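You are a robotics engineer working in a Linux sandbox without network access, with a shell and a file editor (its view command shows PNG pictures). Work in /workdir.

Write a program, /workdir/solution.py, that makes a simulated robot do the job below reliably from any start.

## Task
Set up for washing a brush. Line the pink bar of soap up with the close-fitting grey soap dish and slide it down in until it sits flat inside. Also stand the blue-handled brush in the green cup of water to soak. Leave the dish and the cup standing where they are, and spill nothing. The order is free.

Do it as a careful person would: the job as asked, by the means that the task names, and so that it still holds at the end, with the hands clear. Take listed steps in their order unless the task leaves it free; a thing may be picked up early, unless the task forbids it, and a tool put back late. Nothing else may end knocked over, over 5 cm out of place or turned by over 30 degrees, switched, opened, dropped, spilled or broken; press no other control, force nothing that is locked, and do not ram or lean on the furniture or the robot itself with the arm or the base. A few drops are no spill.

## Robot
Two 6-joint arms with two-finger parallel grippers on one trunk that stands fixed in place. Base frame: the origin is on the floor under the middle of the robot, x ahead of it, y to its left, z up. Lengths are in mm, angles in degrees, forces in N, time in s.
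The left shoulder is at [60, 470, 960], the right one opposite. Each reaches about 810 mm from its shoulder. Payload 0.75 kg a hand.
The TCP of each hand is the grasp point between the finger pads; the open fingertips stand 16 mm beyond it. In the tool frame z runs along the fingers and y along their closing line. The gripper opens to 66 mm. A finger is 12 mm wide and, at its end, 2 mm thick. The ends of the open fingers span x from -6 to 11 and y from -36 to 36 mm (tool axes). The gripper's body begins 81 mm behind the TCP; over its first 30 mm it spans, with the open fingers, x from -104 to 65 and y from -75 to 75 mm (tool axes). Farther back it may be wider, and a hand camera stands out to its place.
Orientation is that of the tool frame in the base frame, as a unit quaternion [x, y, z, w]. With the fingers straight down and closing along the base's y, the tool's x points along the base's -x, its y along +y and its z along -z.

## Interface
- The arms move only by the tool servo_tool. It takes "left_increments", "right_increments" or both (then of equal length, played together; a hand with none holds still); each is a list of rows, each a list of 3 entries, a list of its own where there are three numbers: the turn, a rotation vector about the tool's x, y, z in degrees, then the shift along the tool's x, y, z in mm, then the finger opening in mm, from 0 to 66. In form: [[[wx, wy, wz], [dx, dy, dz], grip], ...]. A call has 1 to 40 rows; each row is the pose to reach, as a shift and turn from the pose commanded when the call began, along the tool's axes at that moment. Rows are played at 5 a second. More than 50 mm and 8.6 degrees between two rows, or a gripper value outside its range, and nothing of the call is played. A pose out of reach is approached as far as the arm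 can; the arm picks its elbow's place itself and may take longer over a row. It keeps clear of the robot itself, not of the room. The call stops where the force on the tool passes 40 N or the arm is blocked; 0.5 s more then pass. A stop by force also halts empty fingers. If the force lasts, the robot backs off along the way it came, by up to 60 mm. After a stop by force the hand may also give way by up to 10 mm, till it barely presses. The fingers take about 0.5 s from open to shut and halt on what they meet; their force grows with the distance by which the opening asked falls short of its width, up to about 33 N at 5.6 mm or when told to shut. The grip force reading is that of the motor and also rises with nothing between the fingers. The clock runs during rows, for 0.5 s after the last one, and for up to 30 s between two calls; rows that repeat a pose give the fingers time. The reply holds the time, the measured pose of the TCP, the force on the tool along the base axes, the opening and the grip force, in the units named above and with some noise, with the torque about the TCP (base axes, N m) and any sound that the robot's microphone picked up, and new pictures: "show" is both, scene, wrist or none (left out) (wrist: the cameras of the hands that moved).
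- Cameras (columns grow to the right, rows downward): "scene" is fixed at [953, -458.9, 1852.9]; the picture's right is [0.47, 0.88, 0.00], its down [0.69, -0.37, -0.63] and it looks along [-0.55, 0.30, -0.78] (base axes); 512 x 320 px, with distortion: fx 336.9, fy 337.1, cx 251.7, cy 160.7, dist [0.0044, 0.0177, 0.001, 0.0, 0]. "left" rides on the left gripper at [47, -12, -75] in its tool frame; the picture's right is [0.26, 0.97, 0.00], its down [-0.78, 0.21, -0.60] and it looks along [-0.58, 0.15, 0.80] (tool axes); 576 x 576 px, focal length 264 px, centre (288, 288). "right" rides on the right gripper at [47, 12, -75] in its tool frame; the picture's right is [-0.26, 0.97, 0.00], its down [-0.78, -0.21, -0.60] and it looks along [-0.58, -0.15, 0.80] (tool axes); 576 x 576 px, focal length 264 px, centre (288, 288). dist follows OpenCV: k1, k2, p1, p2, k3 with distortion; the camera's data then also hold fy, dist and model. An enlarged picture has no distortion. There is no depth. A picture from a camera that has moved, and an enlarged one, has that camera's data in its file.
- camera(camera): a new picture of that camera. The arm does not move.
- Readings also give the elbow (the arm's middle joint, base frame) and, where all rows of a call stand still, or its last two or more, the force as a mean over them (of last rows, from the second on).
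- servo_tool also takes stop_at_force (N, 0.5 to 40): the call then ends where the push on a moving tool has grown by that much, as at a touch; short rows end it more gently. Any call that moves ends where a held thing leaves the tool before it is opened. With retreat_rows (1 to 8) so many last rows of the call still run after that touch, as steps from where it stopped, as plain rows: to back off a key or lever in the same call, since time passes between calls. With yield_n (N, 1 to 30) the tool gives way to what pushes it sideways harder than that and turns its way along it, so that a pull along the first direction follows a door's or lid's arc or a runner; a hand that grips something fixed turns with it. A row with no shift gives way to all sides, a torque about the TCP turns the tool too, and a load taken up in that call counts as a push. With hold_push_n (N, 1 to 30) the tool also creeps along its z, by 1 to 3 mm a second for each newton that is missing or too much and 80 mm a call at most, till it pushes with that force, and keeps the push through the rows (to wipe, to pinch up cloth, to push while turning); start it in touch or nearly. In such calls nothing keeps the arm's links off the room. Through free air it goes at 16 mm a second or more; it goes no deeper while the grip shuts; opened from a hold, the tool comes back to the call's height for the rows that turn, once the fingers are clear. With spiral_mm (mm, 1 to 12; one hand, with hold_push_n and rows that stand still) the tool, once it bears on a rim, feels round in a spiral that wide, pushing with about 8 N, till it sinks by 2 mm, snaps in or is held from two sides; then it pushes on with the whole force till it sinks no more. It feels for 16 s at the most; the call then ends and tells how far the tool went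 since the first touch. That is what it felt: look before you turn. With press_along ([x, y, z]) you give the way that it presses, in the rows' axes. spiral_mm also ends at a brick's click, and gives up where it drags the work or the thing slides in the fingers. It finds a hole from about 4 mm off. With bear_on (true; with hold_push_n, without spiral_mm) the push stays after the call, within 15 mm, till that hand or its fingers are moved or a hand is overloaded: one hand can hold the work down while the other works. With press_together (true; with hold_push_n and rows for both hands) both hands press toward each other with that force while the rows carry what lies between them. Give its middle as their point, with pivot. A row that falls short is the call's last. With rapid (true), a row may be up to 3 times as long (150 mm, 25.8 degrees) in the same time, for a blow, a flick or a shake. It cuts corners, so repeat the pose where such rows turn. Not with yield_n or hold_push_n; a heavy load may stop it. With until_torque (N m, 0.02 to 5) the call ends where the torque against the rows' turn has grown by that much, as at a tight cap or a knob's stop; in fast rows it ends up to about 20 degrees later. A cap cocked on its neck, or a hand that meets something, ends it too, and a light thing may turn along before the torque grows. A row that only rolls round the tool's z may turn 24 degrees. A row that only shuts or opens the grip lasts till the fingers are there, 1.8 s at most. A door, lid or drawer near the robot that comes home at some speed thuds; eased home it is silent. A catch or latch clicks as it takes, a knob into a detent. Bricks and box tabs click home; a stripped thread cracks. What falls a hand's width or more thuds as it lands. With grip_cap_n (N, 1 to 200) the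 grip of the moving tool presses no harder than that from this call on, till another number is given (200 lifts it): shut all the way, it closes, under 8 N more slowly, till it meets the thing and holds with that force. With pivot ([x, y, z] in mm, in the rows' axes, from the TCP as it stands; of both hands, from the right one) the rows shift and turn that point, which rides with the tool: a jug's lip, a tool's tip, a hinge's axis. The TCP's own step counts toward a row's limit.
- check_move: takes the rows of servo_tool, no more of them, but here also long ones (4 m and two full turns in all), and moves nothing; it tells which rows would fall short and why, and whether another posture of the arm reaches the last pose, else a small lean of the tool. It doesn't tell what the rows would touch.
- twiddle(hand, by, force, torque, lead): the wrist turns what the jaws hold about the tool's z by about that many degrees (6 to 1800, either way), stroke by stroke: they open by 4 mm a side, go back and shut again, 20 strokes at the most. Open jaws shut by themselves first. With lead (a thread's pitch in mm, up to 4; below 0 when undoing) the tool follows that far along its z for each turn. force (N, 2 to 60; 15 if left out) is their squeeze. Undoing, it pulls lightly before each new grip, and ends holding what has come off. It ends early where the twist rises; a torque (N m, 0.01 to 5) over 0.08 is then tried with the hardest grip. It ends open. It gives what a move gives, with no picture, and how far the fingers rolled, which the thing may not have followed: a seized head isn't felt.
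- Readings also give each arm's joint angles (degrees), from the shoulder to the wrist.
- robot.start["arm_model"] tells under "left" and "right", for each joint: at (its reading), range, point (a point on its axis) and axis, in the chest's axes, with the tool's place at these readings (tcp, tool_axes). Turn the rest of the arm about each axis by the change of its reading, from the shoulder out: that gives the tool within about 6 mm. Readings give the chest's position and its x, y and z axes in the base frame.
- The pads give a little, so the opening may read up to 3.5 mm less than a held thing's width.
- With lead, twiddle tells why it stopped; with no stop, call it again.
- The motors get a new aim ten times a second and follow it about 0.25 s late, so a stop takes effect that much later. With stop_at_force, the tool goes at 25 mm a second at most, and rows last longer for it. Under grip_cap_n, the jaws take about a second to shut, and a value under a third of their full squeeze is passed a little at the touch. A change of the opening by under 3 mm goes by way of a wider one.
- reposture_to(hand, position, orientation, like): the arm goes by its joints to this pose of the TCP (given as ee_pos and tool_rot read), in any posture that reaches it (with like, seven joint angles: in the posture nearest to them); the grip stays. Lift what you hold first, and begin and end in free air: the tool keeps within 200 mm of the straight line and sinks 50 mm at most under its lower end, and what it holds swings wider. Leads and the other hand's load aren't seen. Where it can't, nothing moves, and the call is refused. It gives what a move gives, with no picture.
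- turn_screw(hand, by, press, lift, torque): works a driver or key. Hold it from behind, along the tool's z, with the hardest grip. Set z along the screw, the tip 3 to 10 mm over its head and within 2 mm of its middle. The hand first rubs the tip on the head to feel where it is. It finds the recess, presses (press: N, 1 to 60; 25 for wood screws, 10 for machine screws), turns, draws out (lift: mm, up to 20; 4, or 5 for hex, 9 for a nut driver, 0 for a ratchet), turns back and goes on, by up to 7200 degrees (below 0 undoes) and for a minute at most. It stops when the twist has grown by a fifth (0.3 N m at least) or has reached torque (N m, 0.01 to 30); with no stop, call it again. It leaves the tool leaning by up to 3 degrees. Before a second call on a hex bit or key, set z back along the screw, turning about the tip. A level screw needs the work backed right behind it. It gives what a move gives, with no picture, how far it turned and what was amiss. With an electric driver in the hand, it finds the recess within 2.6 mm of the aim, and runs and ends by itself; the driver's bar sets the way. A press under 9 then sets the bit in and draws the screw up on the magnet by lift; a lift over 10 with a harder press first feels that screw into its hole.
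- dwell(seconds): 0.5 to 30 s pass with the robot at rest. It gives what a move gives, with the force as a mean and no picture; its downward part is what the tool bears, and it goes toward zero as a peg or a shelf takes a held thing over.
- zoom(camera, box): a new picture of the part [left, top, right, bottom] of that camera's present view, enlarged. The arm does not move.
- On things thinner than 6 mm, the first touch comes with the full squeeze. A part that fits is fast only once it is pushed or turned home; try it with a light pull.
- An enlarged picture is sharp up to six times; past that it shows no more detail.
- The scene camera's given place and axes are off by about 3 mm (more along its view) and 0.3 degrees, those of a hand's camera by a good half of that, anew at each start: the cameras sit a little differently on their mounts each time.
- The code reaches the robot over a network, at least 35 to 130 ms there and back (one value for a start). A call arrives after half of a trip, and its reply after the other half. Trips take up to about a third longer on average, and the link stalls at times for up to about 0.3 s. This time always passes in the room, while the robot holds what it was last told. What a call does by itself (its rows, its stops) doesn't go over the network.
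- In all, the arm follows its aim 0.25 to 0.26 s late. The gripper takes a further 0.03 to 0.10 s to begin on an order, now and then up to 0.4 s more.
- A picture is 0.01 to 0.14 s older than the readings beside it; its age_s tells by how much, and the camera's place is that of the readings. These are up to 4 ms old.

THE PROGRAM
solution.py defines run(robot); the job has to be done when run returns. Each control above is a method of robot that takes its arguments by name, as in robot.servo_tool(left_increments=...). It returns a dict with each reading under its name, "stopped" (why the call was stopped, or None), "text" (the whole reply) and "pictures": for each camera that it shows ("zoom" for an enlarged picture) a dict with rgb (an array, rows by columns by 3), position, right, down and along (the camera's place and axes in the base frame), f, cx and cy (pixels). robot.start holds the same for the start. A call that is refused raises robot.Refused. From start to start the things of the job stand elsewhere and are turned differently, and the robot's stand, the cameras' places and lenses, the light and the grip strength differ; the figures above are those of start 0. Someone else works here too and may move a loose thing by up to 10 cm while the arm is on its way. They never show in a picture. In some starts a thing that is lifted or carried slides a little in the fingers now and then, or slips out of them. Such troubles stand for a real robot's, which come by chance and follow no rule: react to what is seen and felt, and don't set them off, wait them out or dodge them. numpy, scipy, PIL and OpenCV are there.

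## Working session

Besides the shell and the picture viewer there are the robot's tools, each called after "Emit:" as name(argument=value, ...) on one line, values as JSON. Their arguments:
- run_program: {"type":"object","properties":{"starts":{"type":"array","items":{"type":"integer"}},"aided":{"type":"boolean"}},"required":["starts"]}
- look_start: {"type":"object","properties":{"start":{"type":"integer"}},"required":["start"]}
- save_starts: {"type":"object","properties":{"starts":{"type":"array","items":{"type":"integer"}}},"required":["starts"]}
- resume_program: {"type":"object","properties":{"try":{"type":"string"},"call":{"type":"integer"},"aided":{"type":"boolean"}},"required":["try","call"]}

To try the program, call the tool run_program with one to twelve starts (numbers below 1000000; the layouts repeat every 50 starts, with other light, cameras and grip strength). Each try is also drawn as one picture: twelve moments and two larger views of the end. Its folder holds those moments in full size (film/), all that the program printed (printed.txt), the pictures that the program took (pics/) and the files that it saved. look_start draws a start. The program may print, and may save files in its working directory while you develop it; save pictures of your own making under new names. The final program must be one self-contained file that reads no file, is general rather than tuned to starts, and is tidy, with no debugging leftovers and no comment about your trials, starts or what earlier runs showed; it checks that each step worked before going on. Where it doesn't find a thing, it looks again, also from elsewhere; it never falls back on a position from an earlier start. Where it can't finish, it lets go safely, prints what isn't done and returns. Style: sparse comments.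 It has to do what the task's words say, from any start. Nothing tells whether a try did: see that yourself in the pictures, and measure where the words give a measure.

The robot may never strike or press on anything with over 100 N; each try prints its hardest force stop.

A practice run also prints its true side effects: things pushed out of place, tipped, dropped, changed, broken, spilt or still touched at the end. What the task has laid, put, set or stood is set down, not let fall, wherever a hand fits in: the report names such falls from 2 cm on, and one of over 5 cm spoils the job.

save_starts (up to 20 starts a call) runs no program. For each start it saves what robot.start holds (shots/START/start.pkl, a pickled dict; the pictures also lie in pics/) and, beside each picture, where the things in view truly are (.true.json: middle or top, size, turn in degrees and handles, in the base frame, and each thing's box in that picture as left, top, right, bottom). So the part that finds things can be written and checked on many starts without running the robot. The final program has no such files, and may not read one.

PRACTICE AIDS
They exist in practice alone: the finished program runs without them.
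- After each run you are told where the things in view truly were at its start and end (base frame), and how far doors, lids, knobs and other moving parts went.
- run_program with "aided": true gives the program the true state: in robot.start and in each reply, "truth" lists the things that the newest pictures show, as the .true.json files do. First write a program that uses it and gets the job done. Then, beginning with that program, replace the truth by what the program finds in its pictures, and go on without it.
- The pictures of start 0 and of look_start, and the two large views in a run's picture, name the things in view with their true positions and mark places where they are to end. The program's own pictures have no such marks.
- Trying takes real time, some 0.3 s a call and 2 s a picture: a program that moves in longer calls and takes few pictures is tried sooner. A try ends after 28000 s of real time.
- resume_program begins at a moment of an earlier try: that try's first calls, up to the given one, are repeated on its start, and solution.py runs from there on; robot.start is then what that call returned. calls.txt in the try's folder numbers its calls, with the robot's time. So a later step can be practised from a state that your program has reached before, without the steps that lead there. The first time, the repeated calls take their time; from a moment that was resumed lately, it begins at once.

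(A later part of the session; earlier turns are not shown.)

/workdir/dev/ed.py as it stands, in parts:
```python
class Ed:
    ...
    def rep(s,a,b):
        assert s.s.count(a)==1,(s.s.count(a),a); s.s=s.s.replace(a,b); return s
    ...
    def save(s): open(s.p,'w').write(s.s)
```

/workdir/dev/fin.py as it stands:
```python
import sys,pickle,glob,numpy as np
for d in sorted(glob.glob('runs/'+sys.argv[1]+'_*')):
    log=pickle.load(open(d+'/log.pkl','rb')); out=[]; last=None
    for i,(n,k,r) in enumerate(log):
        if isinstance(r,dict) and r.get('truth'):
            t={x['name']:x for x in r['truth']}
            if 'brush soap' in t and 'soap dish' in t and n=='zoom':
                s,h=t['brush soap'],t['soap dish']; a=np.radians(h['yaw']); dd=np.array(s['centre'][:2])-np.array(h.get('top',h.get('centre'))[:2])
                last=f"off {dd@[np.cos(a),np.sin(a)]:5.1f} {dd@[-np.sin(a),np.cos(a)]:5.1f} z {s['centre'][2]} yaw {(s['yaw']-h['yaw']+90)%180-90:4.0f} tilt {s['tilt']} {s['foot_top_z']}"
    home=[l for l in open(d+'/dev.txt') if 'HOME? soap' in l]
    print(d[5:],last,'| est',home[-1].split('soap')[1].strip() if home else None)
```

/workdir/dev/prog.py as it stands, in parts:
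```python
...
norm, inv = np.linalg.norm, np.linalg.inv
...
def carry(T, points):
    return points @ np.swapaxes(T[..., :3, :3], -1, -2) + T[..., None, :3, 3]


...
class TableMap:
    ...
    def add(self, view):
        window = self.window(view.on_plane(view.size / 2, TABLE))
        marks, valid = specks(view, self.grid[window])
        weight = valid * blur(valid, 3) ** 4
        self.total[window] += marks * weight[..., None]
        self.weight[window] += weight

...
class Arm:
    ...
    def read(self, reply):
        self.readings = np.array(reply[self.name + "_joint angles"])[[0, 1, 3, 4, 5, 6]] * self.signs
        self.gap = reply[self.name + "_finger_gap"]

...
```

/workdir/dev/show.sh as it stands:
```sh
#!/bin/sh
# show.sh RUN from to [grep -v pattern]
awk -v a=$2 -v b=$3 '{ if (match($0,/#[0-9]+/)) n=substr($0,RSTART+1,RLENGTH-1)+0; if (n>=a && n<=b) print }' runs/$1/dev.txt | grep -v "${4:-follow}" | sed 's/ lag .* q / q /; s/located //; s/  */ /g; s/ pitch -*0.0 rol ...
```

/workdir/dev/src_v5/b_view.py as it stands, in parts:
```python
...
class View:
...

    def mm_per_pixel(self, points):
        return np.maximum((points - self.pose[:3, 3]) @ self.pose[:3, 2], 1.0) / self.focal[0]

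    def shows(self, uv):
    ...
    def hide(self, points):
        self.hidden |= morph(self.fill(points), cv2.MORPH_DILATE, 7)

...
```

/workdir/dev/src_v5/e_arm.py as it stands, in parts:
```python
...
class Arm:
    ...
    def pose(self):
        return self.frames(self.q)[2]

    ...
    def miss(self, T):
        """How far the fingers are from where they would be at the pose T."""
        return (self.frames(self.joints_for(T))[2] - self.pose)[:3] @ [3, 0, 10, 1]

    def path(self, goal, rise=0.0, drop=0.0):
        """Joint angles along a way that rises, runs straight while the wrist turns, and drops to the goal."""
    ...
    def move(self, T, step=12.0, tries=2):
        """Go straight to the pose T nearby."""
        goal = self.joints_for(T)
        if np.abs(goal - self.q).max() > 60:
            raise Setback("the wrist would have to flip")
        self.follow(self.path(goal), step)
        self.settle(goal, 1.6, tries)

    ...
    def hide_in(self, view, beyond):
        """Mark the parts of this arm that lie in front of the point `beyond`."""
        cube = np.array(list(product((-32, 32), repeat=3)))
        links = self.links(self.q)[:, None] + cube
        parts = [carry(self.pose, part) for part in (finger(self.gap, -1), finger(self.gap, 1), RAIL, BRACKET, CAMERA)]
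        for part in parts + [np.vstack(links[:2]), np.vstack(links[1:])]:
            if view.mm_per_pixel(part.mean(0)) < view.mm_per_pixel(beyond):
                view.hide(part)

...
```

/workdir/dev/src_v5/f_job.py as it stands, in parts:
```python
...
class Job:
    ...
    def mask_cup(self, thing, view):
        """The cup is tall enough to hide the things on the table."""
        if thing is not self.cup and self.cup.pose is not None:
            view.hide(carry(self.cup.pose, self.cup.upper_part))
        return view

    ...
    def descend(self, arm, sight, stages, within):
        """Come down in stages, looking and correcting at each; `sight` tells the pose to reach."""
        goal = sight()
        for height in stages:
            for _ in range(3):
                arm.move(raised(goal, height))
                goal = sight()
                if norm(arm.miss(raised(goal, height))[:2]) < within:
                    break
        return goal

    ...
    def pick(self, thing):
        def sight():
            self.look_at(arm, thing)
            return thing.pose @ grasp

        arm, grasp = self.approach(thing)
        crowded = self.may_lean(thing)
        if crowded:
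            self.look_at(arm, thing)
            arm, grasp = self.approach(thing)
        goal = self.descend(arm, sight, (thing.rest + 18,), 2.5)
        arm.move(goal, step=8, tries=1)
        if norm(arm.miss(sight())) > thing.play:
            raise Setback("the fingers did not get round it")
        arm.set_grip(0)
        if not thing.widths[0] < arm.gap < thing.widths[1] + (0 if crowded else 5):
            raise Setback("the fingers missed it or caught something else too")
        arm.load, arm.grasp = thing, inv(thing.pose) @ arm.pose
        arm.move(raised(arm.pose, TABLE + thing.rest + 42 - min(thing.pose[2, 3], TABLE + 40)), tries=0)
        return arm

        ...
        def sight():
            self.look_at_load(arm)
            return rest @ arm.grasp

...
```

```bash
cd /workdir && python dev/fin.py 028; grep -h "PICKED\|GRASP" runs/028_*/dev.txt | cut -c1-120 | sed 's/ pitch.*roll -*0.0//' | head -70
```

```text
028_start0 off   2.0  -2.2 z 884.0 yaw   -1 tilt 0 [869.0, 899.0] | est True [ 0.5 -0.9 24.6] yaw -2.7 pitch 0.5 roll -0.0
028_start11 off   1.0   3.0 z 884.0 yaw    1 tilt 0 [869.0, 899.0] | est True [ 0.0 -2.1 24.1] yaw 0.2 pitch -1.2 roll 1.9
028_start16 off  -0.7   2.9 z 884.0 yaw   -1 tilt 0 [869.0, 899.0] | est True [-0.4 -1.8 24.7] yaw 0.9 pitch 1.8 roll 1.0
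028_start22 off   0.5   2.2 z 884.0 yaw   -2 tilt 0 [869.0, 899.0] | est True [-1.2 -1.3 26.5] yaw 0.6 pitch -2.5 roll 0.9
028_start29 off  -0.9   2.1 z 884.0 yaw   -2 tilt 0 [869.0, 899.0] | est True [ 1.7 -1.2 24.1] yaw -3.9 pitch -4.2 roll 2.0
028_start3 off   0.7   2.1 z 884.0 yaw   -2 tilt 0 [869.0, 899.0] | est True [-2.7 -2.5 25.9] yaw -1.4 pitch 0.4 roll 1.9
028_start35 off   4.6   4.0 z 884.0 yaw   -2 tilt 0 [869.0, 899.0] | est True [-3.6 -3.9 23.8] yaw -1.7 pitch -1.6 roll 1.9
028_start36 off   0.2   1.0 z 884.0 yaw    2 tilt 0 [869.0, 899.0] | est True [-0.3 -1.2 24.4] yaw 0.7 pitch -1.0 roll -0.0
028_start39 off  -1.8   2.2 z 884.0 yaw   -2 tilt 0 [869.0, 899.0] | est True [-0.6  1.8 25.0] yaw -1.5 pitch -0.8 roll 0.0
028_start40 off  -1.6  -1.6 z 884.0 yaw   -2 tilt 0 [869.0, 899.0] | est True [-0.9 -0.6 25.2] yaw -1.9 pitch 0.1 roll -0.0
028_start41 off   0.3   1.0 z 884.0 yaw   -1 tilt 0 [869.0, 899.0] | est True [ 0.3  1.9 24.2] yaw -0.9 pitch -0.5 roll 4.8
028_start48 off   1.0   4.0 z 884.0 yaw    4 tilt 0 [869.0, 899.0] | est True [ 2.4  2.8 25.5] yaw 5.5 pitch 2.9 roll -0.8
#17 GRASP soap right tilt -10 x 0 at [ 557.7 -269.3  875.0] yaw 137.5 0.1s
#36 GRASP soap right tilt -5 x 0 at [ 492.0 -307.8  875.0] yaw 139.6 0.1s
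#49 PICKED soap gap 53.0
#75 GRASP brush right tilt 45 x 0 at [580.1  37.2 866.5] yaw -123.6 1.9s
#90 PICKED brush gap 13.2
#113 GRASP brush left tilt 10 x 0 at [454.7 102.2 866.5] yaw -99.4 0.5s
#125 PICKED brush gap 12.0
#22 GRASP brush left tilt -15 x 0 at [470.4  -3.2 866.5] yaw 77.3 0.2s
#38 PICKED brush gap 12.5
#72 GRASP soap right tilt -20 x 0 at [ 591.6 -367.8  875.0] yaw 121.4 3.1s
#83 GRASP soap right tilt -20 x 0 at [ 614.5 -423.4  875.0] yaw 120.3 2.9s
#95 PICKED soap gap 53.3
#117 GRASP soap left tilt 45 x 0 at [524.4 -98.7 875.0] yaw 138.2 2.4s
#130 PICKED soap gap 53.0
#19 GRASP soap right tilt -15 x 0 at [ 523.9 -328.8  875.0] yaw 86.7 0.1s
#33 PICKED soap gap 54.0
#61 GRASP brush left tilt 10 x 0 at [386.6 222.5 866.5] yaw -93.6 0.4s
#73 PICKED brush gap 12.5
#20 GRASP soap right tilt -25 x 0 at [ 537.8 -193.5  875.0] yaw 92.3 0.1s
#35 GRASP soap right tilt -25 x 0 at [ 451.9 -222.6  875.0] yaw 92.8 0.1s
#46 PICKED soap gap 53.4
#74 GRASP brush left tilt -15 x 0 at [379.7 -79.9 866.5] yaw 85.3 2.6s
#89 PICKED brush gap 12.5
#17 GRASP soap right tilt -15 x 0 at [ 408.6 -255.0  875.0] yaw 72.0 5.9s
#28 PICKED soap gap 54.4
#54 GRASP soap left tilt -35 x 0 at [490.1 -59.1 875.0] yaw 157.7 0.1s
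#67 PICKED soap gap 54.1
#83 GRASP soap right tilt -35 x 0 at [488.2 -43.9 875.0] yaw 26.0 7.7s
#97 PICKED soap gap 53.7
#122 GRASP soap left tilt -35 x 0 at [491.2 -22.8 875.0] yaw 1.7 0.1s
#148 GRASP soap left tilt -35 x 0 at [483.6 -27.2 875.0] yaw -5.9 0.1s
#161 PICKED soap gap 53.7
#194 GRASP brush left tilt -10 x 0 at [398.7  -5.4 866.5] yaw 70.0 0.3s
#218 GRASP brush left tilt -15 x 0 at [400.2  -6.3 866.5] yaw 70.8 0.3s
#234 PICKED brush gap 12.6
#15 GRASP soap right tilt -35 x 0 at [ 435.6 -228.9  875.0] yaw 5.1 0.1s
#32 GRASP soap right tilt -30 x 0 at [ 440.9 -176.2  875.0] yaw 5.5 0.1s
#44 PICKED soap gap 53.8
#75 GRASP brush left tilt 15 x 0 at [408.7 116.2 866.5] yaw 19.6 0.2s
#89 PICKED brush gap 12.2
#18 GRASP soap right tilt -30 x 0 at [ 578.2 -139.6  875.0] yaw 170.8 3.6s
#33 GRASP soap right tilt -15 x 0 at [ 545.5 -182.7  875.0] yaw 168.0 4.0s
#46 PICKED soap gap 53.3
#74 GRASP brush left tilt 0 x 0 at [446.4 185.4 866.5] yaw 120.9 0.3s
#86 PICKED brush gap 12.6
#19 GRASP soap right tilt -10 x 0 at [ 523.6 -197.3  875.0] yaw 153.1 4.0s
#34 PICKED soap gap 53.3
#57 GRASP soap left tilt -35 x 0 at [ 384.1 -101.0  875.0] yaw 139.1 0.1s
#71 PICKED soap gap 53.1
#99 GRASP brush left tilt 10 x 0 at [425.2 172.5 866.5] yaw -168.7 0.2s
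#113 PICKED brush gap 12.5
#17 GRASP soap right tilt -25 x 0 at [ 590.1 -375.4  875.0] yaw 102.7 0.1s
#28 PICKED soap gap 53.4
#58 GRASP brush left tilt -10 x 0 at [504.3  77.2 866.5] yaw 167.0 0.2s
#72 PICKED brush gap 12.4
#17 GRASP soap right tilt -30 x 0 at [ 489.8 -215.5  875.0] yaw 156.6 0.1s
#29 PICKED soap gap 53.6
#60 GRASP brush left tilt 0 x 0 at [540.4 326.5 866.5] yaw -92.4 0.1s
#72 PICKED brush gap 12.5
#15 GRASP soap right tilt -25 x 0 at [ 552.2 -213.1  875.0] yaw 100.0 0.1s
#38 GRASP soap right tilt -30 x 0 at [ 550.8 -215.0  875.0] yaw 99.4 0.1s
#51 PICKED soap gap 53.9
#78 GRASP brush left tilt 10 x 0 at [354.2 161.7 866.5] yaw -85.8 0.3s
#91 PICKED brush gap 12.2
#18 GRASP soap right tilt -30 x 0 at [ 622.6 -200.8  875.0] yaw 122.5 0.1s
#42 GRASP soap right tilt -35 x 0 at [ 618.3 -201.6  875.0] yaw 127.6 0.0s
#53 PICKED soap gap 54.7
#80 GRASP brush left tilt 25 x 0 at [584.8  81.2 866.5] yaw 101.7 0.3s
#94 PICKED brush gap 12.3
#110 GRASP brush left tilt 40 x 0 at [590.3  55.6 866.5] yaw 97.7 1.3s
```

```bash
cd /workdir && dev/show.sh 028_start11 0 60 | head -60; echo; dev/show.sh 028_start29 190 230
```

```text
 #9 hand left False off [0.0 0.0 0.0 0.0 0.0 0.0] [0.0 0.0 0.0] at [ 301.5 468.8 1156.4] 4.7s
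 #10 hand right True off [-0.0 0.2 -0.7 0.1 2.0 -1.2] [ 7.1 -2.4 1.6] at [ 305.7 -473.2 1160.2] 4.4s
 #10 detect cup [(1.12, [607.0, 162.0], 0)]
 #11 detect cup [(1.09, [607.0, 162.0], 0)]
 #11 detect dish [(0.28, [757.0, -551.0], 87)]
 #11 detect dish [(0.33, [776.0, -480.0], 12), (0.3, [570.0, -358.0], 2)]
 #11 detect dish [(1.0, [614.0, -1.0], 127), (0.38, [468.0, 94.0], 69)]
 #11 detect dish [(1.0, [614.0, 1.0], 127)]
 #12 detect dish [(1.0, [614.0, 1.0], 127), (0.5, [454.0, 59.0], 78)]
 #13 detect soap [(1.0, [591.0, -368.0], 121)]
 #13 detect soap [(1.0, [592.0, -367.0], 121)]
 #13 detect soap [(0.91, [593.0, -366.0], 130)]
 #13 detect soap [(0.74, [575.0, -367.0], 59)]
 #14 detect soap [(1.0, [592.0, -368.0], 121)]
 #15 detect brush [(-0.02, [705.0, -429.0], -84)]
 #15 detect brush [(1.0, [470.0, -5.0], 77)]
 #15 detect brush [(0.96, [470.0, -2.0], 77)]
 #16 detect brush [(0.98, [471.0, -2.0], 77)]
Setback with the soap: it cannot be reached.
 #17 detect cup [(1.09, [607.0, 162.0], 0)]
 #17 fit cup v1 sup 0.97 vis 1.00 [606.8 162.5 860.0] yaw 0.0 d [0.0 0.0 0.0 0.0 0.0 0.0]
 #18 detect dish [(1.0, [614.0, 1.0], 127), (0.47, [454.0, 59.0], 78)]
 #18 fit dish v1 sup 0.84 vis 1.00 [614.2 1.2 860.0] yaw 127.2 d [0.0 0.0 0.2 0.2 0.0 0.0]
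 #20 detect soap [(1.0, [592.0, -368.0], 121)]
 #22 detect brush [(0.98, [470.0, -3.0], 77)]
#22 GRASP brush left tilt -15 x 0 at [470.4 -3.2 866.5] yaw 77.3 0.2s
 #23 grip left 34 gap 34.1 force 0.0
 #26 hand left True off [ 0.7 0.2 0.0 -1.5 2.8 0.0] [10.7 -2.6 0.5] at [476.9 9.1 961.8] 3.5s
 #27 fit brush v2 sup 0.96 vis 1.88 [470.5 -4.0 866.5] yaw 77.5 d [ 0.0 0.0 0.3 -0.7 -0.3 0.0]
 #31 hand left True off [ 0.6 0.2 0.1 -1.2 2.4 0.2] [ 9.1 -1.8 0.4] at [470.2 3.9 905.2] 3.7s
 #32 fit brush v2 sup 0.93 vis 1.60 [470.4 -3.8 866.5] yaw 77.6 d [0.0 0.0 0.0 0.1 0.2 0.0]
 #35 hand left True off [ 0.5 0.2 0.0 -1.0 2.5 0.2] [ 9.1 -2.1 0.5] at [470.1 3.5 876.7] 3.1s
 #36 fit brush v2 sup 0.94 vis 1.48 [470.2 -4.0 866.5] yaw 77.5 d [ 0.0 0.0 -0.1 -0.2 0.1 0.0]
 #37 grip left 0 gap 12.5 force 32.7
#38 PICKED brush gap 12.5
 #39 hand left False off [ 0.5 0.2 0.0 -1.0 2.5 0.2] [ 9.1 -2.1 0.5] at [470.0 1.9 924.4] 4.9s
 #40 fit brush v1 sup 0.88 vis 0.57 [470.7 -3.1 916.3] yaw 77.4 pitch 2.3 roll -2.4 d [ 0.0 0.8 -0.4 1.2 1.0 2.1]
 #40 inhand [-1.8 -0.9 -9.3] yaw -1.1 pitch -16.5 roll 3.5
 #41 detect cup [(1.1, [607.0, 162.0], 0)]
 #41 fit cup v1 sup 0.97 vis 1.00 [606.7 162.5 860.0] yaw 0.0 d [ 0.0 0.0 0.0 -0.0 -0.0 0.0]
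 #43 hand left False off [ 0.5 0.2 0.0 -1.0 2.5 0.2] [ 9.1 -2.1 0.5] at [ 615.9 139.2 1135.7] 4.4s
 #44 fit brush v1 sup 0.96 vis 0.67 [ 622.9 130.3 1139.0] yaw 112.9 pitch 71.1 roll -2.1 d [ 0.0 -1.1 -1.7 -2.2 -0.3 -1.3]
 #44 inhand [ -3.4 -1.1 -11.2] yaw -2.9 pitch -17.5 roll 4.0
 #44 fit cup v1 sup 0.91 vis 1.00 [606.8 162.5 860.0] yaw 0.0 d [0.0 0.0 0.0 0.0 0.0 0.0]
 #48 hand left False off [ 0.5 0.2 0.0 -1.0 2.5 0.2] [ 9.1 -2.1 0.5] at [ 615.2 142.3 1100.4] 1.8s
 #49 fit brush v1 sup 0.94 vis 0.62 [ 622.6 133.7 1103.0] yaw 120.7 pitch 72.0 roll 0.2 d [-0.0 -0.1 0.1 0.7 -0.1 -0.2]
 #49 inhand [ -2.7 -1.2 -11.2] yaw -2.8 pitch -17.5 roll 4.0
 #49 fit cup v1 sup 0.95 vis 0.82 [606.7 162.5 860.0] yaw 0.0 d [ 0.0 0.0 0.0 -0.1 0.0 0.0]
 #51 hand left False off [ 0.5 0.2 0.0 -1.0 2.5 0.2] [ 9.1 -2.1 0.5] at [ 615.2 143.7 1051.5] 2.3s
 #52 fit brush v1 sup 0.92 vis 0.62 [ 622.9 134.8 1053.7] yaw 118.3 pitch 71.7 roll -0.5 d [ 0.0 -0.2 -0.4 0.2 -0.1 -0.5]
 #52 inhand [ -2.4 -1.3 -11.6] yaw -3.2 pitch -17.7 roll 4.1
 #52 fit cup v1 sup 0.98 vis 0.65 [607.0 162.6 860.0] yaw 0.0 d [0.0 0.0 0.0 0.3 0.1 0.0]
 #56 hand left False off [ 0.5 0.2 0.0 -1.0 2.5 0.2] [ 9.1 -2.1 0.5] at [ 614.4 143.6 1015.9] 2.9s
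 #57 fit brush v1 sup 0.92 vis 0.59 [ 622.2 134.4 1019.3] yaw 121.3 pitch 72.4 roll 0.5 d [ 0.0 0.3 0.0 -1.1 0.0 0.0]
 #57 inhand [ -3.5 -1.2 -11.9] yaw -3.2 pitch -17.3 roll 4.1
 #57 fit cup v1 sup 0.95 vis 0.56 [606.9 162.5 860.0] yaw 0.0 d [ 0.0 0.0 0.0 -0.1 -0.1 0.0]
 #60 grip left 44.5 gap 44.4 force 0.1

 #190 detect cup [(0.97, [495.0, 396.0], 0)]
 #190 fit cup v1 sup 0.96 vis 1.00 [495.0 395.7 860.0] yaw 0.0 d [0.0 0.0 0.0 0.0 0.0 0.0]
 #191 detect dish [(1.0, [536.0, 102.0], 130)]
 #191 fit dish v1 sup 0.92 vis 1.00 [536.4 101.5 860.0] yaw 129.6 d [ 0.0 0.0 0.1 -1.7 0.8 0.0]
 #192 fit soap v1 sup 1.00 vis 1.00 [536.1 103.5 883.9] yaw 126.0 pitch -3.7 roll 0.1 d [-0.0 -3.7 -3.5 1.7 -1.0 -0.1]
 #192 stamp 2.0 (true tilt 0 [544.0, 97.0, 884.0])
#192 HOME? soap True [ 1.7 -1.0 23.9] yaw -3.6 pitch -3.7 roll 2.0
 #194 detect brush [(1.0, [399.0, -5.0], 70)]
#194 GRASP brush left tilt -10 x 0 at [398.7 -5.4 866.5] yaw 70.0 0.3s
 #195 grip left 34 gap 33.7 force 0.1
 #198 hand left True off [ 0.1 -0.0 0.2 0.4 1.1 -1.7] [-4.3 6.2 -0.4] at [399.3 1.4 963.4] 2.3s
 #199 fit brush v2 sup 0.97 vis 1.83 [399.0 -5.8 866.5] yaw 70.3 d [ 0.0 0.0 0.4 -0.3 -0.4 0.0]
 #201 hand left True off [ 0.1 -0.0 0.2 0.4 1.0 -1.5] [-4.6 6.8 -0.5] at [399.1 -0.1 903.4] 1.7s
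 #202 fit brush v2 sup 0.96 vis 1.61 [398.6 -6.3 866.5] yaw 70.2 d [ 0.0 0.0 -0.1 -0.6 0.2 0.0]
 #205 hand left True off [ 0.1 -0.1 0.2 0.4 1.2 -1.6] [-4.4 7.0 -0.4] at [399.7 -1.8 884.0] 2.1s
 #206 fit brush v2 sup 0.99 vis 1.40 [398.9 -5.3 866.5] yaw 70.2 d [ 0.0 0.0 -0.1 1.1 0.1 0.0]
 #207 grip left 0 gap 0.0 force 15.7
Setback with the brush: the fingers missed it or caught something else too.
 #208 grip left 14.0 gap 13.9 force 0.1
 #213 grip left 66 gap 65.3 force 0.0
 #214 detect cup [(0.97, [495.0, 396.0], 0)]
 #214 fit cup v1 sup 0.97 vis 1.00 [495.0 395.7 860.0] yaw 0.0 d [0.0 0.0 0.0 0.0 0.0 0.0]
 #215 detect dish [(1.0, [536.0, 102.0], 130)]
 #215 fit dish v1 sup 0.92 vis 1.00 [536.3 101.5 860.0] yaw 129.7 d [0.0 0.0 0.1 0.0 0.1 0.0]
 #216 fit soap v1 sup 0.99 vis 1.00 [535.9 103.4 883.5] yaw 127.4 pitch -1.2 roll 0.0 d [-0.0 -1.2 -2.2 1.8 -0.9 -0.5]
 #216 stamp 1.9 (true tilt 0 [544.0, 97.0, 884.0])
#216 HOME? soap True [ 1.8 -0.9 23.5] yaw -2.2 pitch -1.2 roll 1.9
 #218 detect brush [(1.0, [400.0, -6.0], 71)]
#218 GRASP brush left tilt -15 x 0 at [400.2 -6.3 866.5] yaw 70.8 0.3s
 #219 grip left 34 gap 34.3 force 0.0
 #222 hand left True off [ 0.1 -0.0 0.3 0.6 1.0 -1.7] [-4.9 6.5 -0.5] at [400.9 -0.3 964.0] 2.3s
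 #223 fit brush v2 sup 0.97 vis 1.82 [400.7 -6.0 866.5] yaw 71.0 d [ 0.0 0.0 0.2 0.5 -0.3 0.0]
 #227 hand left True off [ 0.1 -0.1 0.2 0.4 1.1 -1.6] [-4.5 6.7 -0.4] at [403.3 0.7 903.9] 2.3s
 #228 fit brush v2 sup 0.97 vis 1.48 [400.6 -6.0 866.5] yaw 71.1 d [ 0.0 0.0 0.0 -0.1 0.1 0.0]
```

```bash
cd /workdir && dev/show.sh 028_start29 196 208 xxx | cut -c1-170; grep -h "follow" runs/028_start29/dev.txt | awk '$1=="#200"||$1=="#203"||$1=="#204"'
```

```text
 #197 t285.3 follow left miss [ 0.1 0.1 -0.0 0.4 -0.8 -1.5] q [ -51.2 38.5 51.9 -9.1 74.7 -120.6] F 24 gap 33.7
 #198 hand left True off [ 0.1 -0.0 0.2 0.4 1.1 -1.7] [-4.3 6.2 -0.4] at [399.3 1.4 963.4] 2.3s
 #199 fit brush v2 sup 0.97 vis 1.83 [399.0 -5.8 866.5] yaw 70.3 d [ 0.0 0.0 0.4 -0.3 -0.4 0.0]
 #200 t288.5 follow left miss [-0.3 -0.2 -0.1 -1.1 -0.9 -0.2] q [ -51.3 43.9 53.3 -9.1 71.8 -119.9] F 5 gap 33.7
 #201 hand left True off [ 0.1 -0.0 0.2 0.4 1.0 -1.5] [-4.6 6.8 -0.5] at [399.1 -0.1 903.4] 1.7s
 #202 fit brush v2 sup 0.96 vis 1.61 [398.6 -6.3 866.5] yaw 70.2 d [ 0.0 0.0 -0.1 -0.6 0.2 0.0]
 #203 t291.2 follow left miss [ 0.2 0.2 -0.1 -1.1 0.4 -2.3] q [ -51.3 46.7 53.1 -9.1 71.0 -119.5] F 25 gap 33.7
 #204 t292.8 follow left miss [-0.5 -0.2 -0.2 -0.7 -2.3 5.2] q [ -51.4 46.3 52.5 -9.2 71.2 -119.5] F 23 gap 33.7
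 #205 hand left True off [ 0.1 -0.1 0.2 0.4 1.2 -1.6] [-4.4 7.0 -0.4] at [399.7 -1.8 884.0] 2.1s
 #206 fit brush v2 sup 0.99 vis 1.40 [398.9 -5.3 866.5] yaw 70.2 d [ 0.0 0.0 -0.1 1.1 0.1 0.0]
 #207 grip left 0 gap 0.0 force 15.7
Setback with the brush: the fingers missed it or caught something else too.
 #208 grip left 14.0 gap 13.9 force 0.1
   #200 t288.5 follow left miss [-0.3 -0.2 -0.1 -1.1 -0.9 -0.2] lag [ 0.03  0.18  0.46  0.21 -0.27 -0.18] q [ -51.3   43.9   53.3   -9.1   71.8 -119.9] F 5 gap 33.7
   #203 t291.2 follow left miss [ 0.2  0.2 -0.1 -1.1  0.4 -2.3] lag [ 0.03  0.34  0.93  0.21 -0.23 -0.13] q [ -51.3   46.7   53.1   -9.1   71.0 -119.5] F 25 gap 33.7
   #204 t292.8 follow left miss [-0.5 -0.2 -0.2 -0.7 -2.3  5.2] lag [-0.07  2.73  0.51  0.11 -0.13  0.33] q [ -51.4   46.3   52.5   -9.2   71.2 -119.5] F 23 gap 33.7
```

```bash
cd /workdir && dev/show.sh 028_start29 17 190 "follow\|fit\|detect\|inhand\|hand " | cut -c1-170; dev/show.sh 028_start48 90 150 "follow\|inhand\|hand " | cut -c1-170
```

```text
#17 GRASP soap right tilt -15 x 0 at [ 408.6 -255.0 875.0] yaw 72.0 5.9s
 #27 grip right 0 gap 54.4 force 19.5
#28 PICKED soap gap 54.4
 #30 stamp -1.8 (true tilt 1 [416.0, -266.0, 918.0])
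#31 REST [490.0 -60.0 875.0] yaw -20.0 cost 4.6 4.0s
 #37 stamp -1.6 (true tilt 6 [495.0, -73.0, 912.0])
 #40 stamp 0.6 (true tilt 7 [496.0, -69.0, 892.0])
 #42 grip right 59.9 gap 60.2 force 0.0
#44 RELEASED
 #48 grip right 66 gap 66.0 force 0.0
#54 GRASP soap left tilt -35 x 0 at [490.1 -59.1 875.0] yaw 157.7 0.1s
 #66 grip left 0 gap 54.1 force 18.8
#67 PICKED soap gap 54.1
 #69 stamp 3.1 (true tilt 2 [497.0, -69.0, 917.0])
 STOPPED 71 stopped in row 16 (left hand): the held thing left the tool; the commanded pose is now the measured one
Setback with the soap: it slipped out.
 #72 grip left 14.0 gap 13.9 force 0.0
 #76 grip left 66 gap 65.3 force 0.1
#83 GRASP soap right tilt -35 x 0 at [488.2 -43.9 875.0] yaw 26.0 7.7s
 #96 grip right 0 gap 53.7 force 20.0
#97 PICKED soap gap 53.7
 #99 stamp 2.4 (true tilt 3 [495.0, -55.0, 914.0])
#100 REST [490.0 -20.0 875.0] yaw 0.0 cost 4.8 4.8s
 #104 stamp -3.0 (true tilt 2 [497.0, -30.0, 919.0])
 #107 stamp 0.8 (true tilt 4 [497.0, -31.0, 894.0])
 #110 grip right 59.2 gap 59.8 force 0.0
#112 RELEASED
 #116 grip right 66 gap 65.6 force 0.0
#122 GRASP soap left tilt -35 x 0 at [491.2 -22.8 875.0] yaw 1.7 0.1s
 #136 grip left 0 gap 53.7 force 19.3
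 STOPPED 137 stopped in row 10 (left hand): the held thing left the tool; the commanded pose is now the measured one
Setback with the soap: it slipped out.
 #138 grip left 14.0 gap 13.9 force 0.1
 #142 grip left 66 gap 65.6 force 0.0
#148 GRASP soap left tilt -35 x 0 at [483.6 -27.2 875.0] yaw -5.9 0.1s
 #160 grip left 0 gap 53.7 force 19.7
#161 PICKED soap gap 53.7
 #163 stamp -2.1 (true tilt 1 [490.0, -39.0, 919.0])
 #169 stamp 1.3 (true tilt 5 [544.0, 93.0, 918.0])
 #174 stamp -1.4 (true tilt 4 [544.0, 96.0, 905.0])
 #179 stamp 0.2 (true tilt 5 [544.0, 97.0, 892.0])
 #182 grip left 59.2 gap 59.5 force 0.1
#184 RELEASED
 #185 stamp 1.9 (true tilt 0 [544.0, 97.0, 884.0])
#185 HOME? soap True [ 0.9 -1.2 25.9] yaw -0.5 pitch 2.4 roll 1.9
 #189 grip left 66 gap 65.6 force 0.1
 #90 fit brush v2 sup 0.89 vis 1.09 [585.2 79.9 866.5] yaw 101.9 d [ 0.0 0.0 0.1 -1.2 0.1 0.0]
 #92 fit brush v1 sup 1.00 vis 0.45 [585.7 80.4 867.1] yaw 102.7 d [-0.0 0.0 0.8 0.3 -0.6 0.6]
 #93 grip left 0 gap 12.6 force 23.0
#94 PICKED brush gap 12.3
 #96 fit brush v2 sup 1.00 vis 0.78 [586.6 79.7 906.7] yaw 103.9 pitch 16.2 roll -1.1 d [ 0.0 14.5 1.0 -1.1 -1.0 1.2]
 #97 detect cup [(1.07, [549.0, 255.0], 0)]
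 #97 fit cup v1 sup 0.92 vis 0.59 [549.2 255.4 860.0] yaw 0.0 d [ 0.0 0.0 0.0 0.1 -0.1 0.0]
 STOPPED 98 stopped in row 8 (left hand): the held thing left the tool; the commanded pose is now the measured one
Setback with the brush: it slipped out.
 #99 grip left 14.0 gap 14.0 force 0.0
 #104 grip left 66 gap 65.7 force 0.1
 #105 detect cup [(1.15, [549.0, 255.0], 0)]
 #105 fit cup v1 sup 1.00 vis 1.00 [549.2 255.5 860.0] yaw 0.0 d [ 0.0 0.0 0.0 -0.1 0.1 0.0]
 #106 detect dish [(1.0, [595.0, -65.0], 1)]
 #106 fit dish v1 sup 0.91 vis 1.00 [594.9 -65.2 860.0] yaw 0.5 d [ 0.0 0.0 -0.1 0.0 -0.0 0.0]
 #107 fit soap v1 sup 1.00 vis 1.00 [597.3 -62.3 885.5] yaw 6.2 pitch 3.1 roll 0.2 d [0.0 3.1 5.6 2.4 2.9 1.5]
 #107 stamp -0.8 (true tilt 0 [601.0, -66.0, 884.0])
#107 HOME? soap True [ 2.4 2.9 25.5] yaw 5.6 pitch 3.1 roll -0.8
 #109 detect brush [(0.95, [590.0, 56.0], 98)]
 #110 detect brush [(0.95, [590.0, 56.0], 98)]
#110 GRASP brush left tilt 40 x 0 at [590.3 55.6 866.5] yaw 97.7 1.3s
 #111 grip left 34 gap 33.7 force 0.1
 #115 fit brush v2 sup 0.92 vis 1.12 [590.4 56.5 867.1] yaw 98.3 pitch 1.2 roll 0.0 d [-0.0 1.2 0.6 0.8 -0.3 0.6]
#115 GRASP brush left tilt 40 x 0 at [590.4 56.5 867.1] yaw 98.3 pitch 1.2 roll 0.0 1.9s
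 #118 fit brush v2 sup 0.91 vis 1.15 [590.7 56.0 867.5] yaw 98.1 pitch 0.8 roll 0.0 d [-0.0 -0.4 -0.2 -0.5 -0.2 0.4]
 #121 fit brush v2 sup 0.95 vis 0.92 [590.1 57.7 867.4] yaw 98.6 pitch 0.7 roll 0.0 d [-0.0 -0.1 0.5 1.8 0.3 -0.0]
 #123 fit brush v1 sup 0.00 vis 0.00 [590.1 57.7 867.4] yaw 98.6 pitch 0.7 roll 0.0 d [-0.0 0.0 0.0 0.0 -0.0 0.0]
Setback with the brush: it looks different from close by.
 #128 grip left 66 gap 65.7 force 0.0
 #129 detect cup [(1.15, [549.0, 255.0], 0)]
 #129 fit cup v1 sup 1.00 vis 1.00 [549.1 255.5 860.0] yaw 0.0 d [ 0.0 0.0 0.0 -0.0 -0.0 0.0]
 #130 detect dish [(1.0, [595.0, -65.0], 1)]
 #130 fit dish v1 sup 0.91 vis 1.00 [595.0 -65.2 860.0] yaw 0.5 d [ 0.0 0.0 -0.0 0.0 0.0 0.0]
 #131 fit soap v1 sup 1.00 vis 1.00 [597.3 -62.3 885.5] yaw 6.3 pitch 3.3 roll 0.2 d [-0.0 3.3 5.7 2.4 2.9 1.5]
 #131 stamp -0.8 (true tilt 0 [601.0, -66.0, 884.0])
#131 HOME? soap True [ 2.4 2.9 25.5] yaw 5.7 pitch 3.3 roll -0.8
 #133 detect brush [(0.93, [590.0, 56.0], 98)]
#133 GRASP brush left tilt 40 x 0 at [590.3 55.6 866.5] yaw 97.7 1.6s
 #134 grip left 34 gap 33.7 force 0.0
 #138 fit brush v2 sup 0.88 vis 1.12 [590.5 56.3 867.3] yaw 98.2 pitch 1.2 roll 0.0 d [-0.0 1.2 0.5 0.7 -0.4 0.8]
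#138 GRASP brush left tilt 40 x 0 at [590.5 56.3 867.3] yaw 98.2 pitch 1.2 roll 0.0 1.7s
 #141 fit brush v2 sup 0.91 vis 1.12 [590.5 56.5 867.2] yaw 98.3 pitch 1.3 roll 0.0 d [-0.0 0.1 0.1 0.2 0.0 -0.1]
 #146 fit brush v2 sup 0.90 vis 0.60 [590.3 58.2 867.9] yaw 98.8 pitch 1.3 roll 0.0 d [-0.0 0.0 0.5 1.6 -0.1 0.7]
 #150 fit brush v2 sup 0.91 vis 0.68 [590.8 55.2 867.8] yaw 99.6 pitch 3.4 roll 0.1 d [ 0.0 2.1 0.8 -3.0 0.0 -0.1]
```

```bash
cd /workdir && cat dev/one.py | head -50; dev/show.sh 028_start48 116 124 xx | cut -c1-170; ls runs/028_start48/pics | sed -n 60,90p | tr '\n' ' '
```

```text
"""python dev/one.py RUN filter calls... [--cur]: large tiles of chosen calls"""
import sys; sys.path.insert(0,'dev')
from replay import *
cur='--cur' in sys.argv; a=[x for x in sys.argv[1:] if x!='--cur']
ims=[]
for spec in a:
    run,filt,calls=spec.split(':'); calls=list(map(int,calls.split(',')))
    G=load('runs/'+run,cur); seen=set()
    def hook(kind,th,views,Ts):
        n=G['N'][0]
        if n in calls and all(f in kind+th.name for f in filt.split(',')) and Ts:
            for v in views:
                if (n,id(v),th.name,kind) not in seen: seen.add((n,id(v),th.name,kind)); ims.append(tile(G,th,v,Ts[:1],f'{run} {n} {kind} {th.name}',560))
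    G['HOOK'].append(hook)
    with contextlib.redirect_stdout(io.StringIO()):
        try: G['run'](Fake('runs/'+run,max(calls)))
        except End: pass
print(len(ims)); montage(ims[:9],cols=3)
 #116 t146.7 follow left miss [ 0.1 0.2 -0.2 -2.5 -0.1 0.7] q [-29.2 45.6 49.2 -38.5 53.1 64.4] F 20 gap 33.7
 #117 hand left True off [ 0.1 -0.1 0.1 -0.3 -0.4 1.6] [-6.0 5.8 -0.4] at [585.3 65.1 967.9] 3.1s
 #118 fit brush v2 sup 0.91 vis 1.15 [590.7 56.0 867.5] yaw 98.1 pitch 0.8 roll 0.0 d [-0.0 -0.4 -0.2 -0.5 -0.2 0.4]
 #119 t150.4 follow left miss [ 0.0 0.2 0.2 -0.8 -0.6 -0.7] q [-29.2 51.3 49.1 -39.5 51.5 67.7] F 20 gap 33.7
 #120 hand left True off [ 0.1 -0.1 0.2 -0.1 -0.5 1.5] [-6.6 6.1 -0.4] at [587.8 64.7 905.3] 2.5s
 #121 fit brush v2 sup 0.95 vis 0.92 [590.1 57.7 867.4] yaw 98.6 pitch 0.7 roll 0.0 d [-0.0 -0.1 0.5 1.8 0.3 -0.0]
 #122 t153.3 follow left miss [-0.3 -0.1 0.2 0.7 -0.1 1.3] q [-29.0 53.5 49.1 -40.1 50.8 69.1] F 12 gap 33.7
 #123 hand left False off [ 0.1 -0.1 0.2 -0.1 -0.5 1.5] [-6.6 6.1 -0.4] at [588.7 65.9 882.4] 2.4s
 #123 fit brush v1 sup 0.00 vis 0.00 [590.1 57.7 867.4] yaw 98.6 pitch 0.7 roll 0.0 d [-0.0 0.0 0.0 0.0 -0.0 0.0]
Setback with the brush: it looks different from close by.
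 #124 t156.4 follow left miss [ 0.5 0.2 -0.1 -0.1 2.1 -3.1] q [-29.0 50.2 49.3 -38.5 52.0 66.6] F 16 gap 33.7
047_zoom.png 048_zoom.json 048_zoom.png 051_right.json 051_right.png 052_zoom.json 052_zoom.png 054_right.json 054_right.png 055_zoom.json 055_zoom.png 058_right.json 058_right.png 059_zoom.json 059_zoom.png 063_right.json 063_right.png 064_zoom.json 064_zoom.png 065_zoom.json 065_zoom.png 067_right.json 067_right.png 068_zoom.json 068_zoom.png 071_right.json 071_right.png 072_zoom.json 072_zoom.png 074_right.json 074_right.png 
```

```bash
cd /workdir && python dev/one.py 028_start48:fit,brush:121,123 && ls runs/028_start48/pics | grep "^12"
```

```text
3
124_zoom.json
124_zoom.png
126_zoom.json
126_zoom.png
127_zoom.json
127_zoom.png
128_zoom.json
128_zoom.png
129_zoom.json
129_zoom.png
```

View /workdir/v.png

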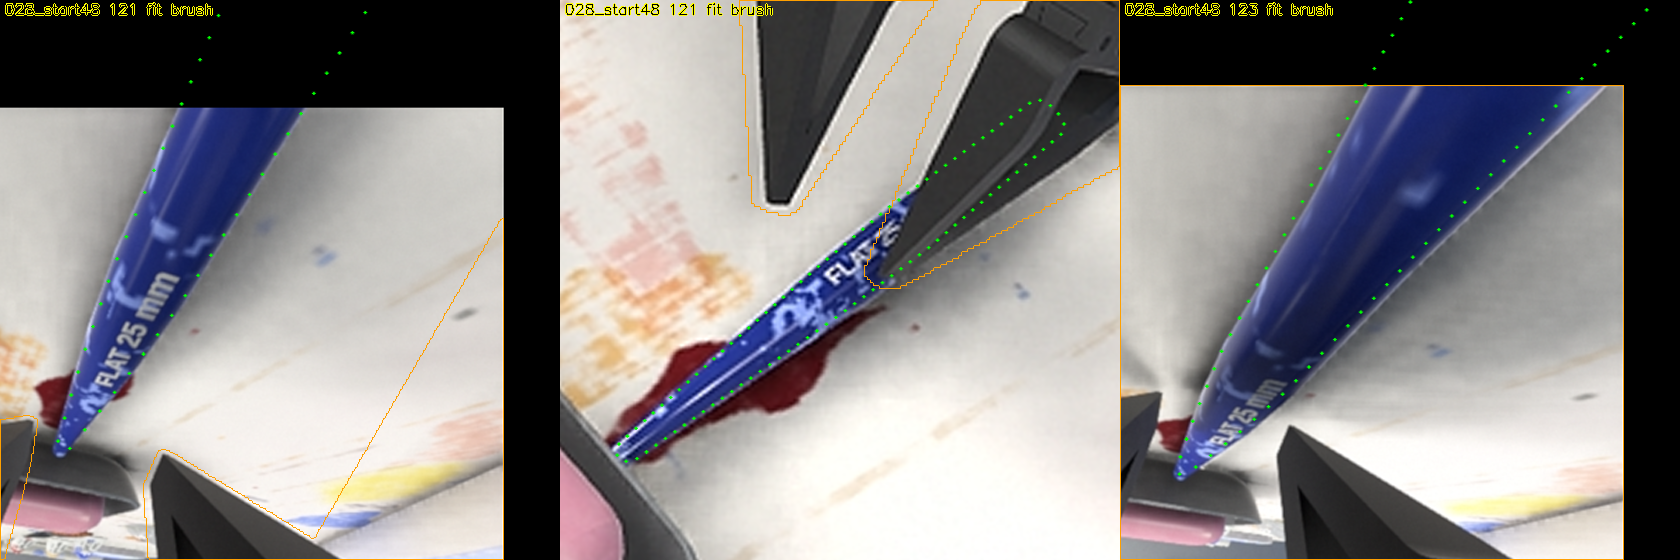

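```bash
cd /workdir && cat dev/ed.py && cat > /tmp/e1.py <<'EOF'
import sys; sys.path.insert(0,'dev')
from ed import Ed
e=Ed('b_view.py')
e.rep('''    def mm_per_pixel(self, points):
        return np.maximum((points - self.pose[:3, 3]) @ self.pose[:3, 2], 1.0) / self.focal[0]
''','''    def depth(self, points):
        return (points - self.pose[:3, 3]) @ self.pose[:3, 2]

    def mm_per_pixel(self, points):
        return np.maximum(self.depth(points), 1.0) / self.focal[0]
''')
e.save()
e=Ed('e_arm.py')
e.rep('if view.mm_per_pixel(part.mean(0)) < view.mm_per_pixel(beyond):','if view.depth(part.mean(0)) < view.depth(beyond):')
e.save()
e=Ed('f_job.py')
e.rep('''            view.hide(carry(self.cup.pose, self.cup.upper_part))
''','''            points = carry(self.cup.pose, self.cup.upper_part)
            ahead = view.depth(points) > 5
            if ahead.any():
                view.hide(points[ahead])
''')
e.rep('''        if norm(arm.miss(sight())) > thing.play:
''','''        goal = sight()
        if arm.miss(goal)[2] < -3:
            arm.move(goal, step=8, tries=0)
        if norm(arm.miss(goal)) > thing.play:
''')
e.save()
EOF
python /tmp/e1.py && ./build.sh && time python dev/mc.py > /tmp/mc.txt; grep -c inf /tmp/mc.txt; grep "inf" /tmp/mc.txt; cat dev/mkdrop.sh; cat dev/drop.py 2>/dev/null | head -60
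```

```text
class Ed:
    def __init__(s,p): s.p='/workdir/src/'+p; s.s=open(s.p).read()
    def rep(s,a,b):
        assert s.s.count(a)==1,(s.s.count(a),a); s.s=s.s.replace(a,b); return s
    def between(s,a,b,new):
        assert s.s.count(a)==1,(s.s.count(a),a); i=s.s.index(a); j=s.s.index(b,i); s.s=s.s[:i]+new+s.s[j:]; return s
    def save(s): open(s.p,'w').write(s.s)
22
0 brush [635.  94.] -103 reach 687 inf
0 brush [630. 123.] -105 reach 667 inf
11 soap [ 686. -347.] -72 reach 638 inf
35 soap [638. -89.] -33 reach 693 inf
41 soap [ 609. -133.] -66 reach 644 inf
41 soap [ 648. -216.] -65 reach 640 inf
48 soap [ 675. -182.] -56 reach 679 inf
48 soap [ 684. -173.] -46 reach 691 inf
48 soap [ 688. -239.] -78 reach 669 inf
48 soap [ 683. -248.] -75 reach 662 inf
48 soap [ 714. -243.] -69 reach 692 inf
48 soap [ 683. -207.] -72 reach 676 inf
48 soap [ 691. -194.] -53 reach 689 inf
48 brush [667. 114.] 85 reach 703 inf
48 brush [638.  71.] 87 reach 702 inf
48 brush [644. 129.] 87 reach 676 inf
48 brush [677. 102.] 96 reach 718 inf
48 brush [691.  90.] 116 reach 736 inf
48 brush [652. 129.] 90 reach 684 inf
48 brush [674.  78.] 103 reach 728 inf
soap 1000 inf 11 >40 12 >20 14 >10 25
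brush 1000 inf 9 >40 13 >20 25 >10 52
#!/bin/sh
# mkdrop.sh "['soap']" RMIN RMAX YAW
cd /workdir; ./build.sh; sed "s/DROPLIST/$1/; s/RMIN/$2/; s/RMAX/$3/; s/YAW/$4/" dev/drop.py >> solution.py

# ================= DEV ONLY: lets go on the way, to practise recovery
DROP = DROPLIST
_place = Job.place; DONE = set()
def place(s, arm):
    th = arm.load
    if th.name in DONE or th.name not in DROP: return _place(s, arm)
    DONE.add(th.name)
    rng = np.random.default_rng(int(abs(sum(s.robot.start['left_ee_pos']) * 1000 + sum(s.robot.start['right_ee_pos']) * 77)))
    s.look_at_load(arm)
    if th is s.soap:
        for _ in range(200):
            a, r = rng.uniform(0, 2 * np.pi), rng.uniform(RMIN, RMAX)
            T = th.holder.pose @ shift(r * np.cos(a) * 1.2, r * np.sin(a), 55) @ turn('z', rng.choice([0, 180]) + rng.normal(0, YAW))
            if T[0, 3] > s.dish.pose[0, 3] - 60 and s.strain(arm, (T @ arm.grasp)[None], th, [s.dish], 20)[0] < 8 and T[1, 3] < s.dish.pose[1, 3] + 25: break
        else: return _place(s, arm)
        s.travel(arm, T @ arm.grasp)
    else:
        for _ in range(400):
            a, r = rng.uniform(0, 2 * np.pi), rng.uniform(42, 70)
            T = th.holder.pose @ shift(r * np.cos(a), r * np.sin(a), 12) @ turn('z', np.degrees(a) + rng.choice([90, -90]) + rng.normal(0, 15)) @ shift(rng.uniform(-40, 40), 0, 0)
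            pts = carry(T, th.hull)
            if s.map.room(pts).min() > -10 and pts[:, 0].min() > 330 and min(o.distance(pts).min() for o in s.others(th)) > -6 and s.strain(arm, (raised(T, 100) @ arm.grasp)[None], th, [], 20)[0] < 8: break
        else: return _place(s, arm)
        s.travel(arm, raised(T, 100) @ arm.grasp)
    print(f'DROP {th.name}', pose_s(inv(th.holder.pose) @ T)[:40])
    arm.load = None; arm.set_grip(66); s.back_off(arm); s.park(arm)
    s.robot.camera(camera='scene')
    tr = {t['name']: t for t in LAST.get('truth', [])} if isinstance(LAST.get('truth'), list) else {}
    print('   TRUTH', LAST.get('truth'))
    raise Setback('dropped on purpose')
Job.place = place
if 'brush' not in DROP:
    _survey = Job.survey
    Job.survey = lambda s: [t for t in _survey(s) if t is s.soap]
if 'soap' not in DROP:
    _survey = Job.survey
    Job.survey = lambda s: [t for t in _survey(s) if t is s.brush]
real	0m33.766s
user	0m33.876s
sys	0m0.068s
```

```bash
cd /workdir && python - <<'EOF'
import glob,re,numpy as np
out=[]
for f in sorted(glob.glob('runs/*/dev.txt')):
    t=open(f).read()
    if 'DROP' in t: continue
    last={}
    for l in t.splitlines():
        m=re.match(r'#\d+ GRASP (\w+) .* at \[\s*([-\d.]+)\s+([-\d.]+).*yaw ([-\d.]+)',l)
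        if m:
            n=m[1]; p=np.array([float(m[2]),float(m[3])]); y=float(m[4])
            if last.get(n) is not None and np.linalg.norm(p-last[n][0])>25: out.append((f[5:-8],n,last[n][0],p,y-last[n][1]))
            last[n]=(p,y)
        m=re.match(r'#\d+ PICKED (\w+)',l)
        if m: last[m[1]]=None
        if 'slipped' in l: last={}
seen=set()
for r,n,a,b,dy in out:
    k=(r.split('_')[1],n)
    if k in seen: continue
    seen.add(k); print(r,n,a.round(),b.round(),(b-a).round(),round(np.linalg.norm(b-a)),round((dy+90)%180-90))
print(len(glob.glob('runs/*/dev.txt')))
EOF
```

```text
010_start1 soap [ 559. -294.] [ 622. -232.] [63. 61.] 88 10
010_start2 soap [ 455. -266.] [ 506. -319.] [ 51. -53.] 73 8
010_start3 soap [ 436. -229.] [ 424. -284.] [-12. -55.] 57 10
010_start3 brush [456.  72.] [323. 394.] [-133.  322.] 348 29
010_start9 soap [ 454. -353.] [ 550. -364.] [ 97. -11.] 97 -2
016_start0 brush [580.  37.] [594. -40.] [ 14. -77.] 78 -24
016_start21 soap [ 516. -225.] [ 442. -197.] [-74.  29.] 79 10
016_start35 soap [ 455. -142.] [593. 141.] [138. 282.] 314 1
017_start11 brush [470.  -3.] [483. -74.] [ 13. -72.] 73 9
017_start13 soap [ 507. -195.] [ 529. -252.] [ 21. -57.] 61 2
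017_start15 soap [ 517. -324.] [ 577. -304.] [60. 20.] 63 -8
017_start22 soap [ 538. -194.] [ 463. -226.] [-75. -32.] 81 6
017_start33 soap [ 588. -221.] [ 543. -184.] [-46.  37.] 59 10
018_start19 soap [ 462. -224.] [ 510. -254.] [ 48. -30.] 56 12
018_start20 soap [ 554. -393.] [ 572. -299.] [18. 93.] 95 -10
018_start7 soap [ 514. -234.] [ 562. -290.] [ 48. -57.] 74 5
019_start24 brush [402. 177.] [522. 138.] [119. -39.] 125 -70
019_start26 soap [ 480. -169.] [ 525. -196.] [ 45. -27.] 52 19
019_start30 soap [ 526. -455.] [ 474. -400.] [-52.  55.] 75 -6
019_start36 soap [ 524. -197.] [ 551. -135.] [28. 62.] 68 -6
019_start38 soap [ 509. -390.] [ 416. -393.] [-92.  -3.] 93 -2
019_start40 soap [ 490. -216.] [ 517. -304.] [ 27. -88.] 92 -11
021_start28 soap [ 417. -272.] [ 426. -359.] [  9. -87.] 87 -4
021_start31 soap [ 530. -218.] [ 517. -129.] [-13.  89.] 90 -3
022_start43 soap [508. -80.] [541. -27.] [33. 53.] 63 16
022_start47 brush [411. 249.] [449. 201.] [ 38. -48.] 62 -18
022_start8 soap [ 423. -195.] [ 448. -131.] [25. 64.] 69 -4
023_start30 brush [499.  47.] [575.  49.] [76.  1.] 76 -27
028_start0 soap [ 558. -269.] [ 492. -308.] [-66. -38.] 76 2
028_start11 soap [ 592. -368.] [ 614. -423.] [ 23. -56.] 60 -1
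132
```

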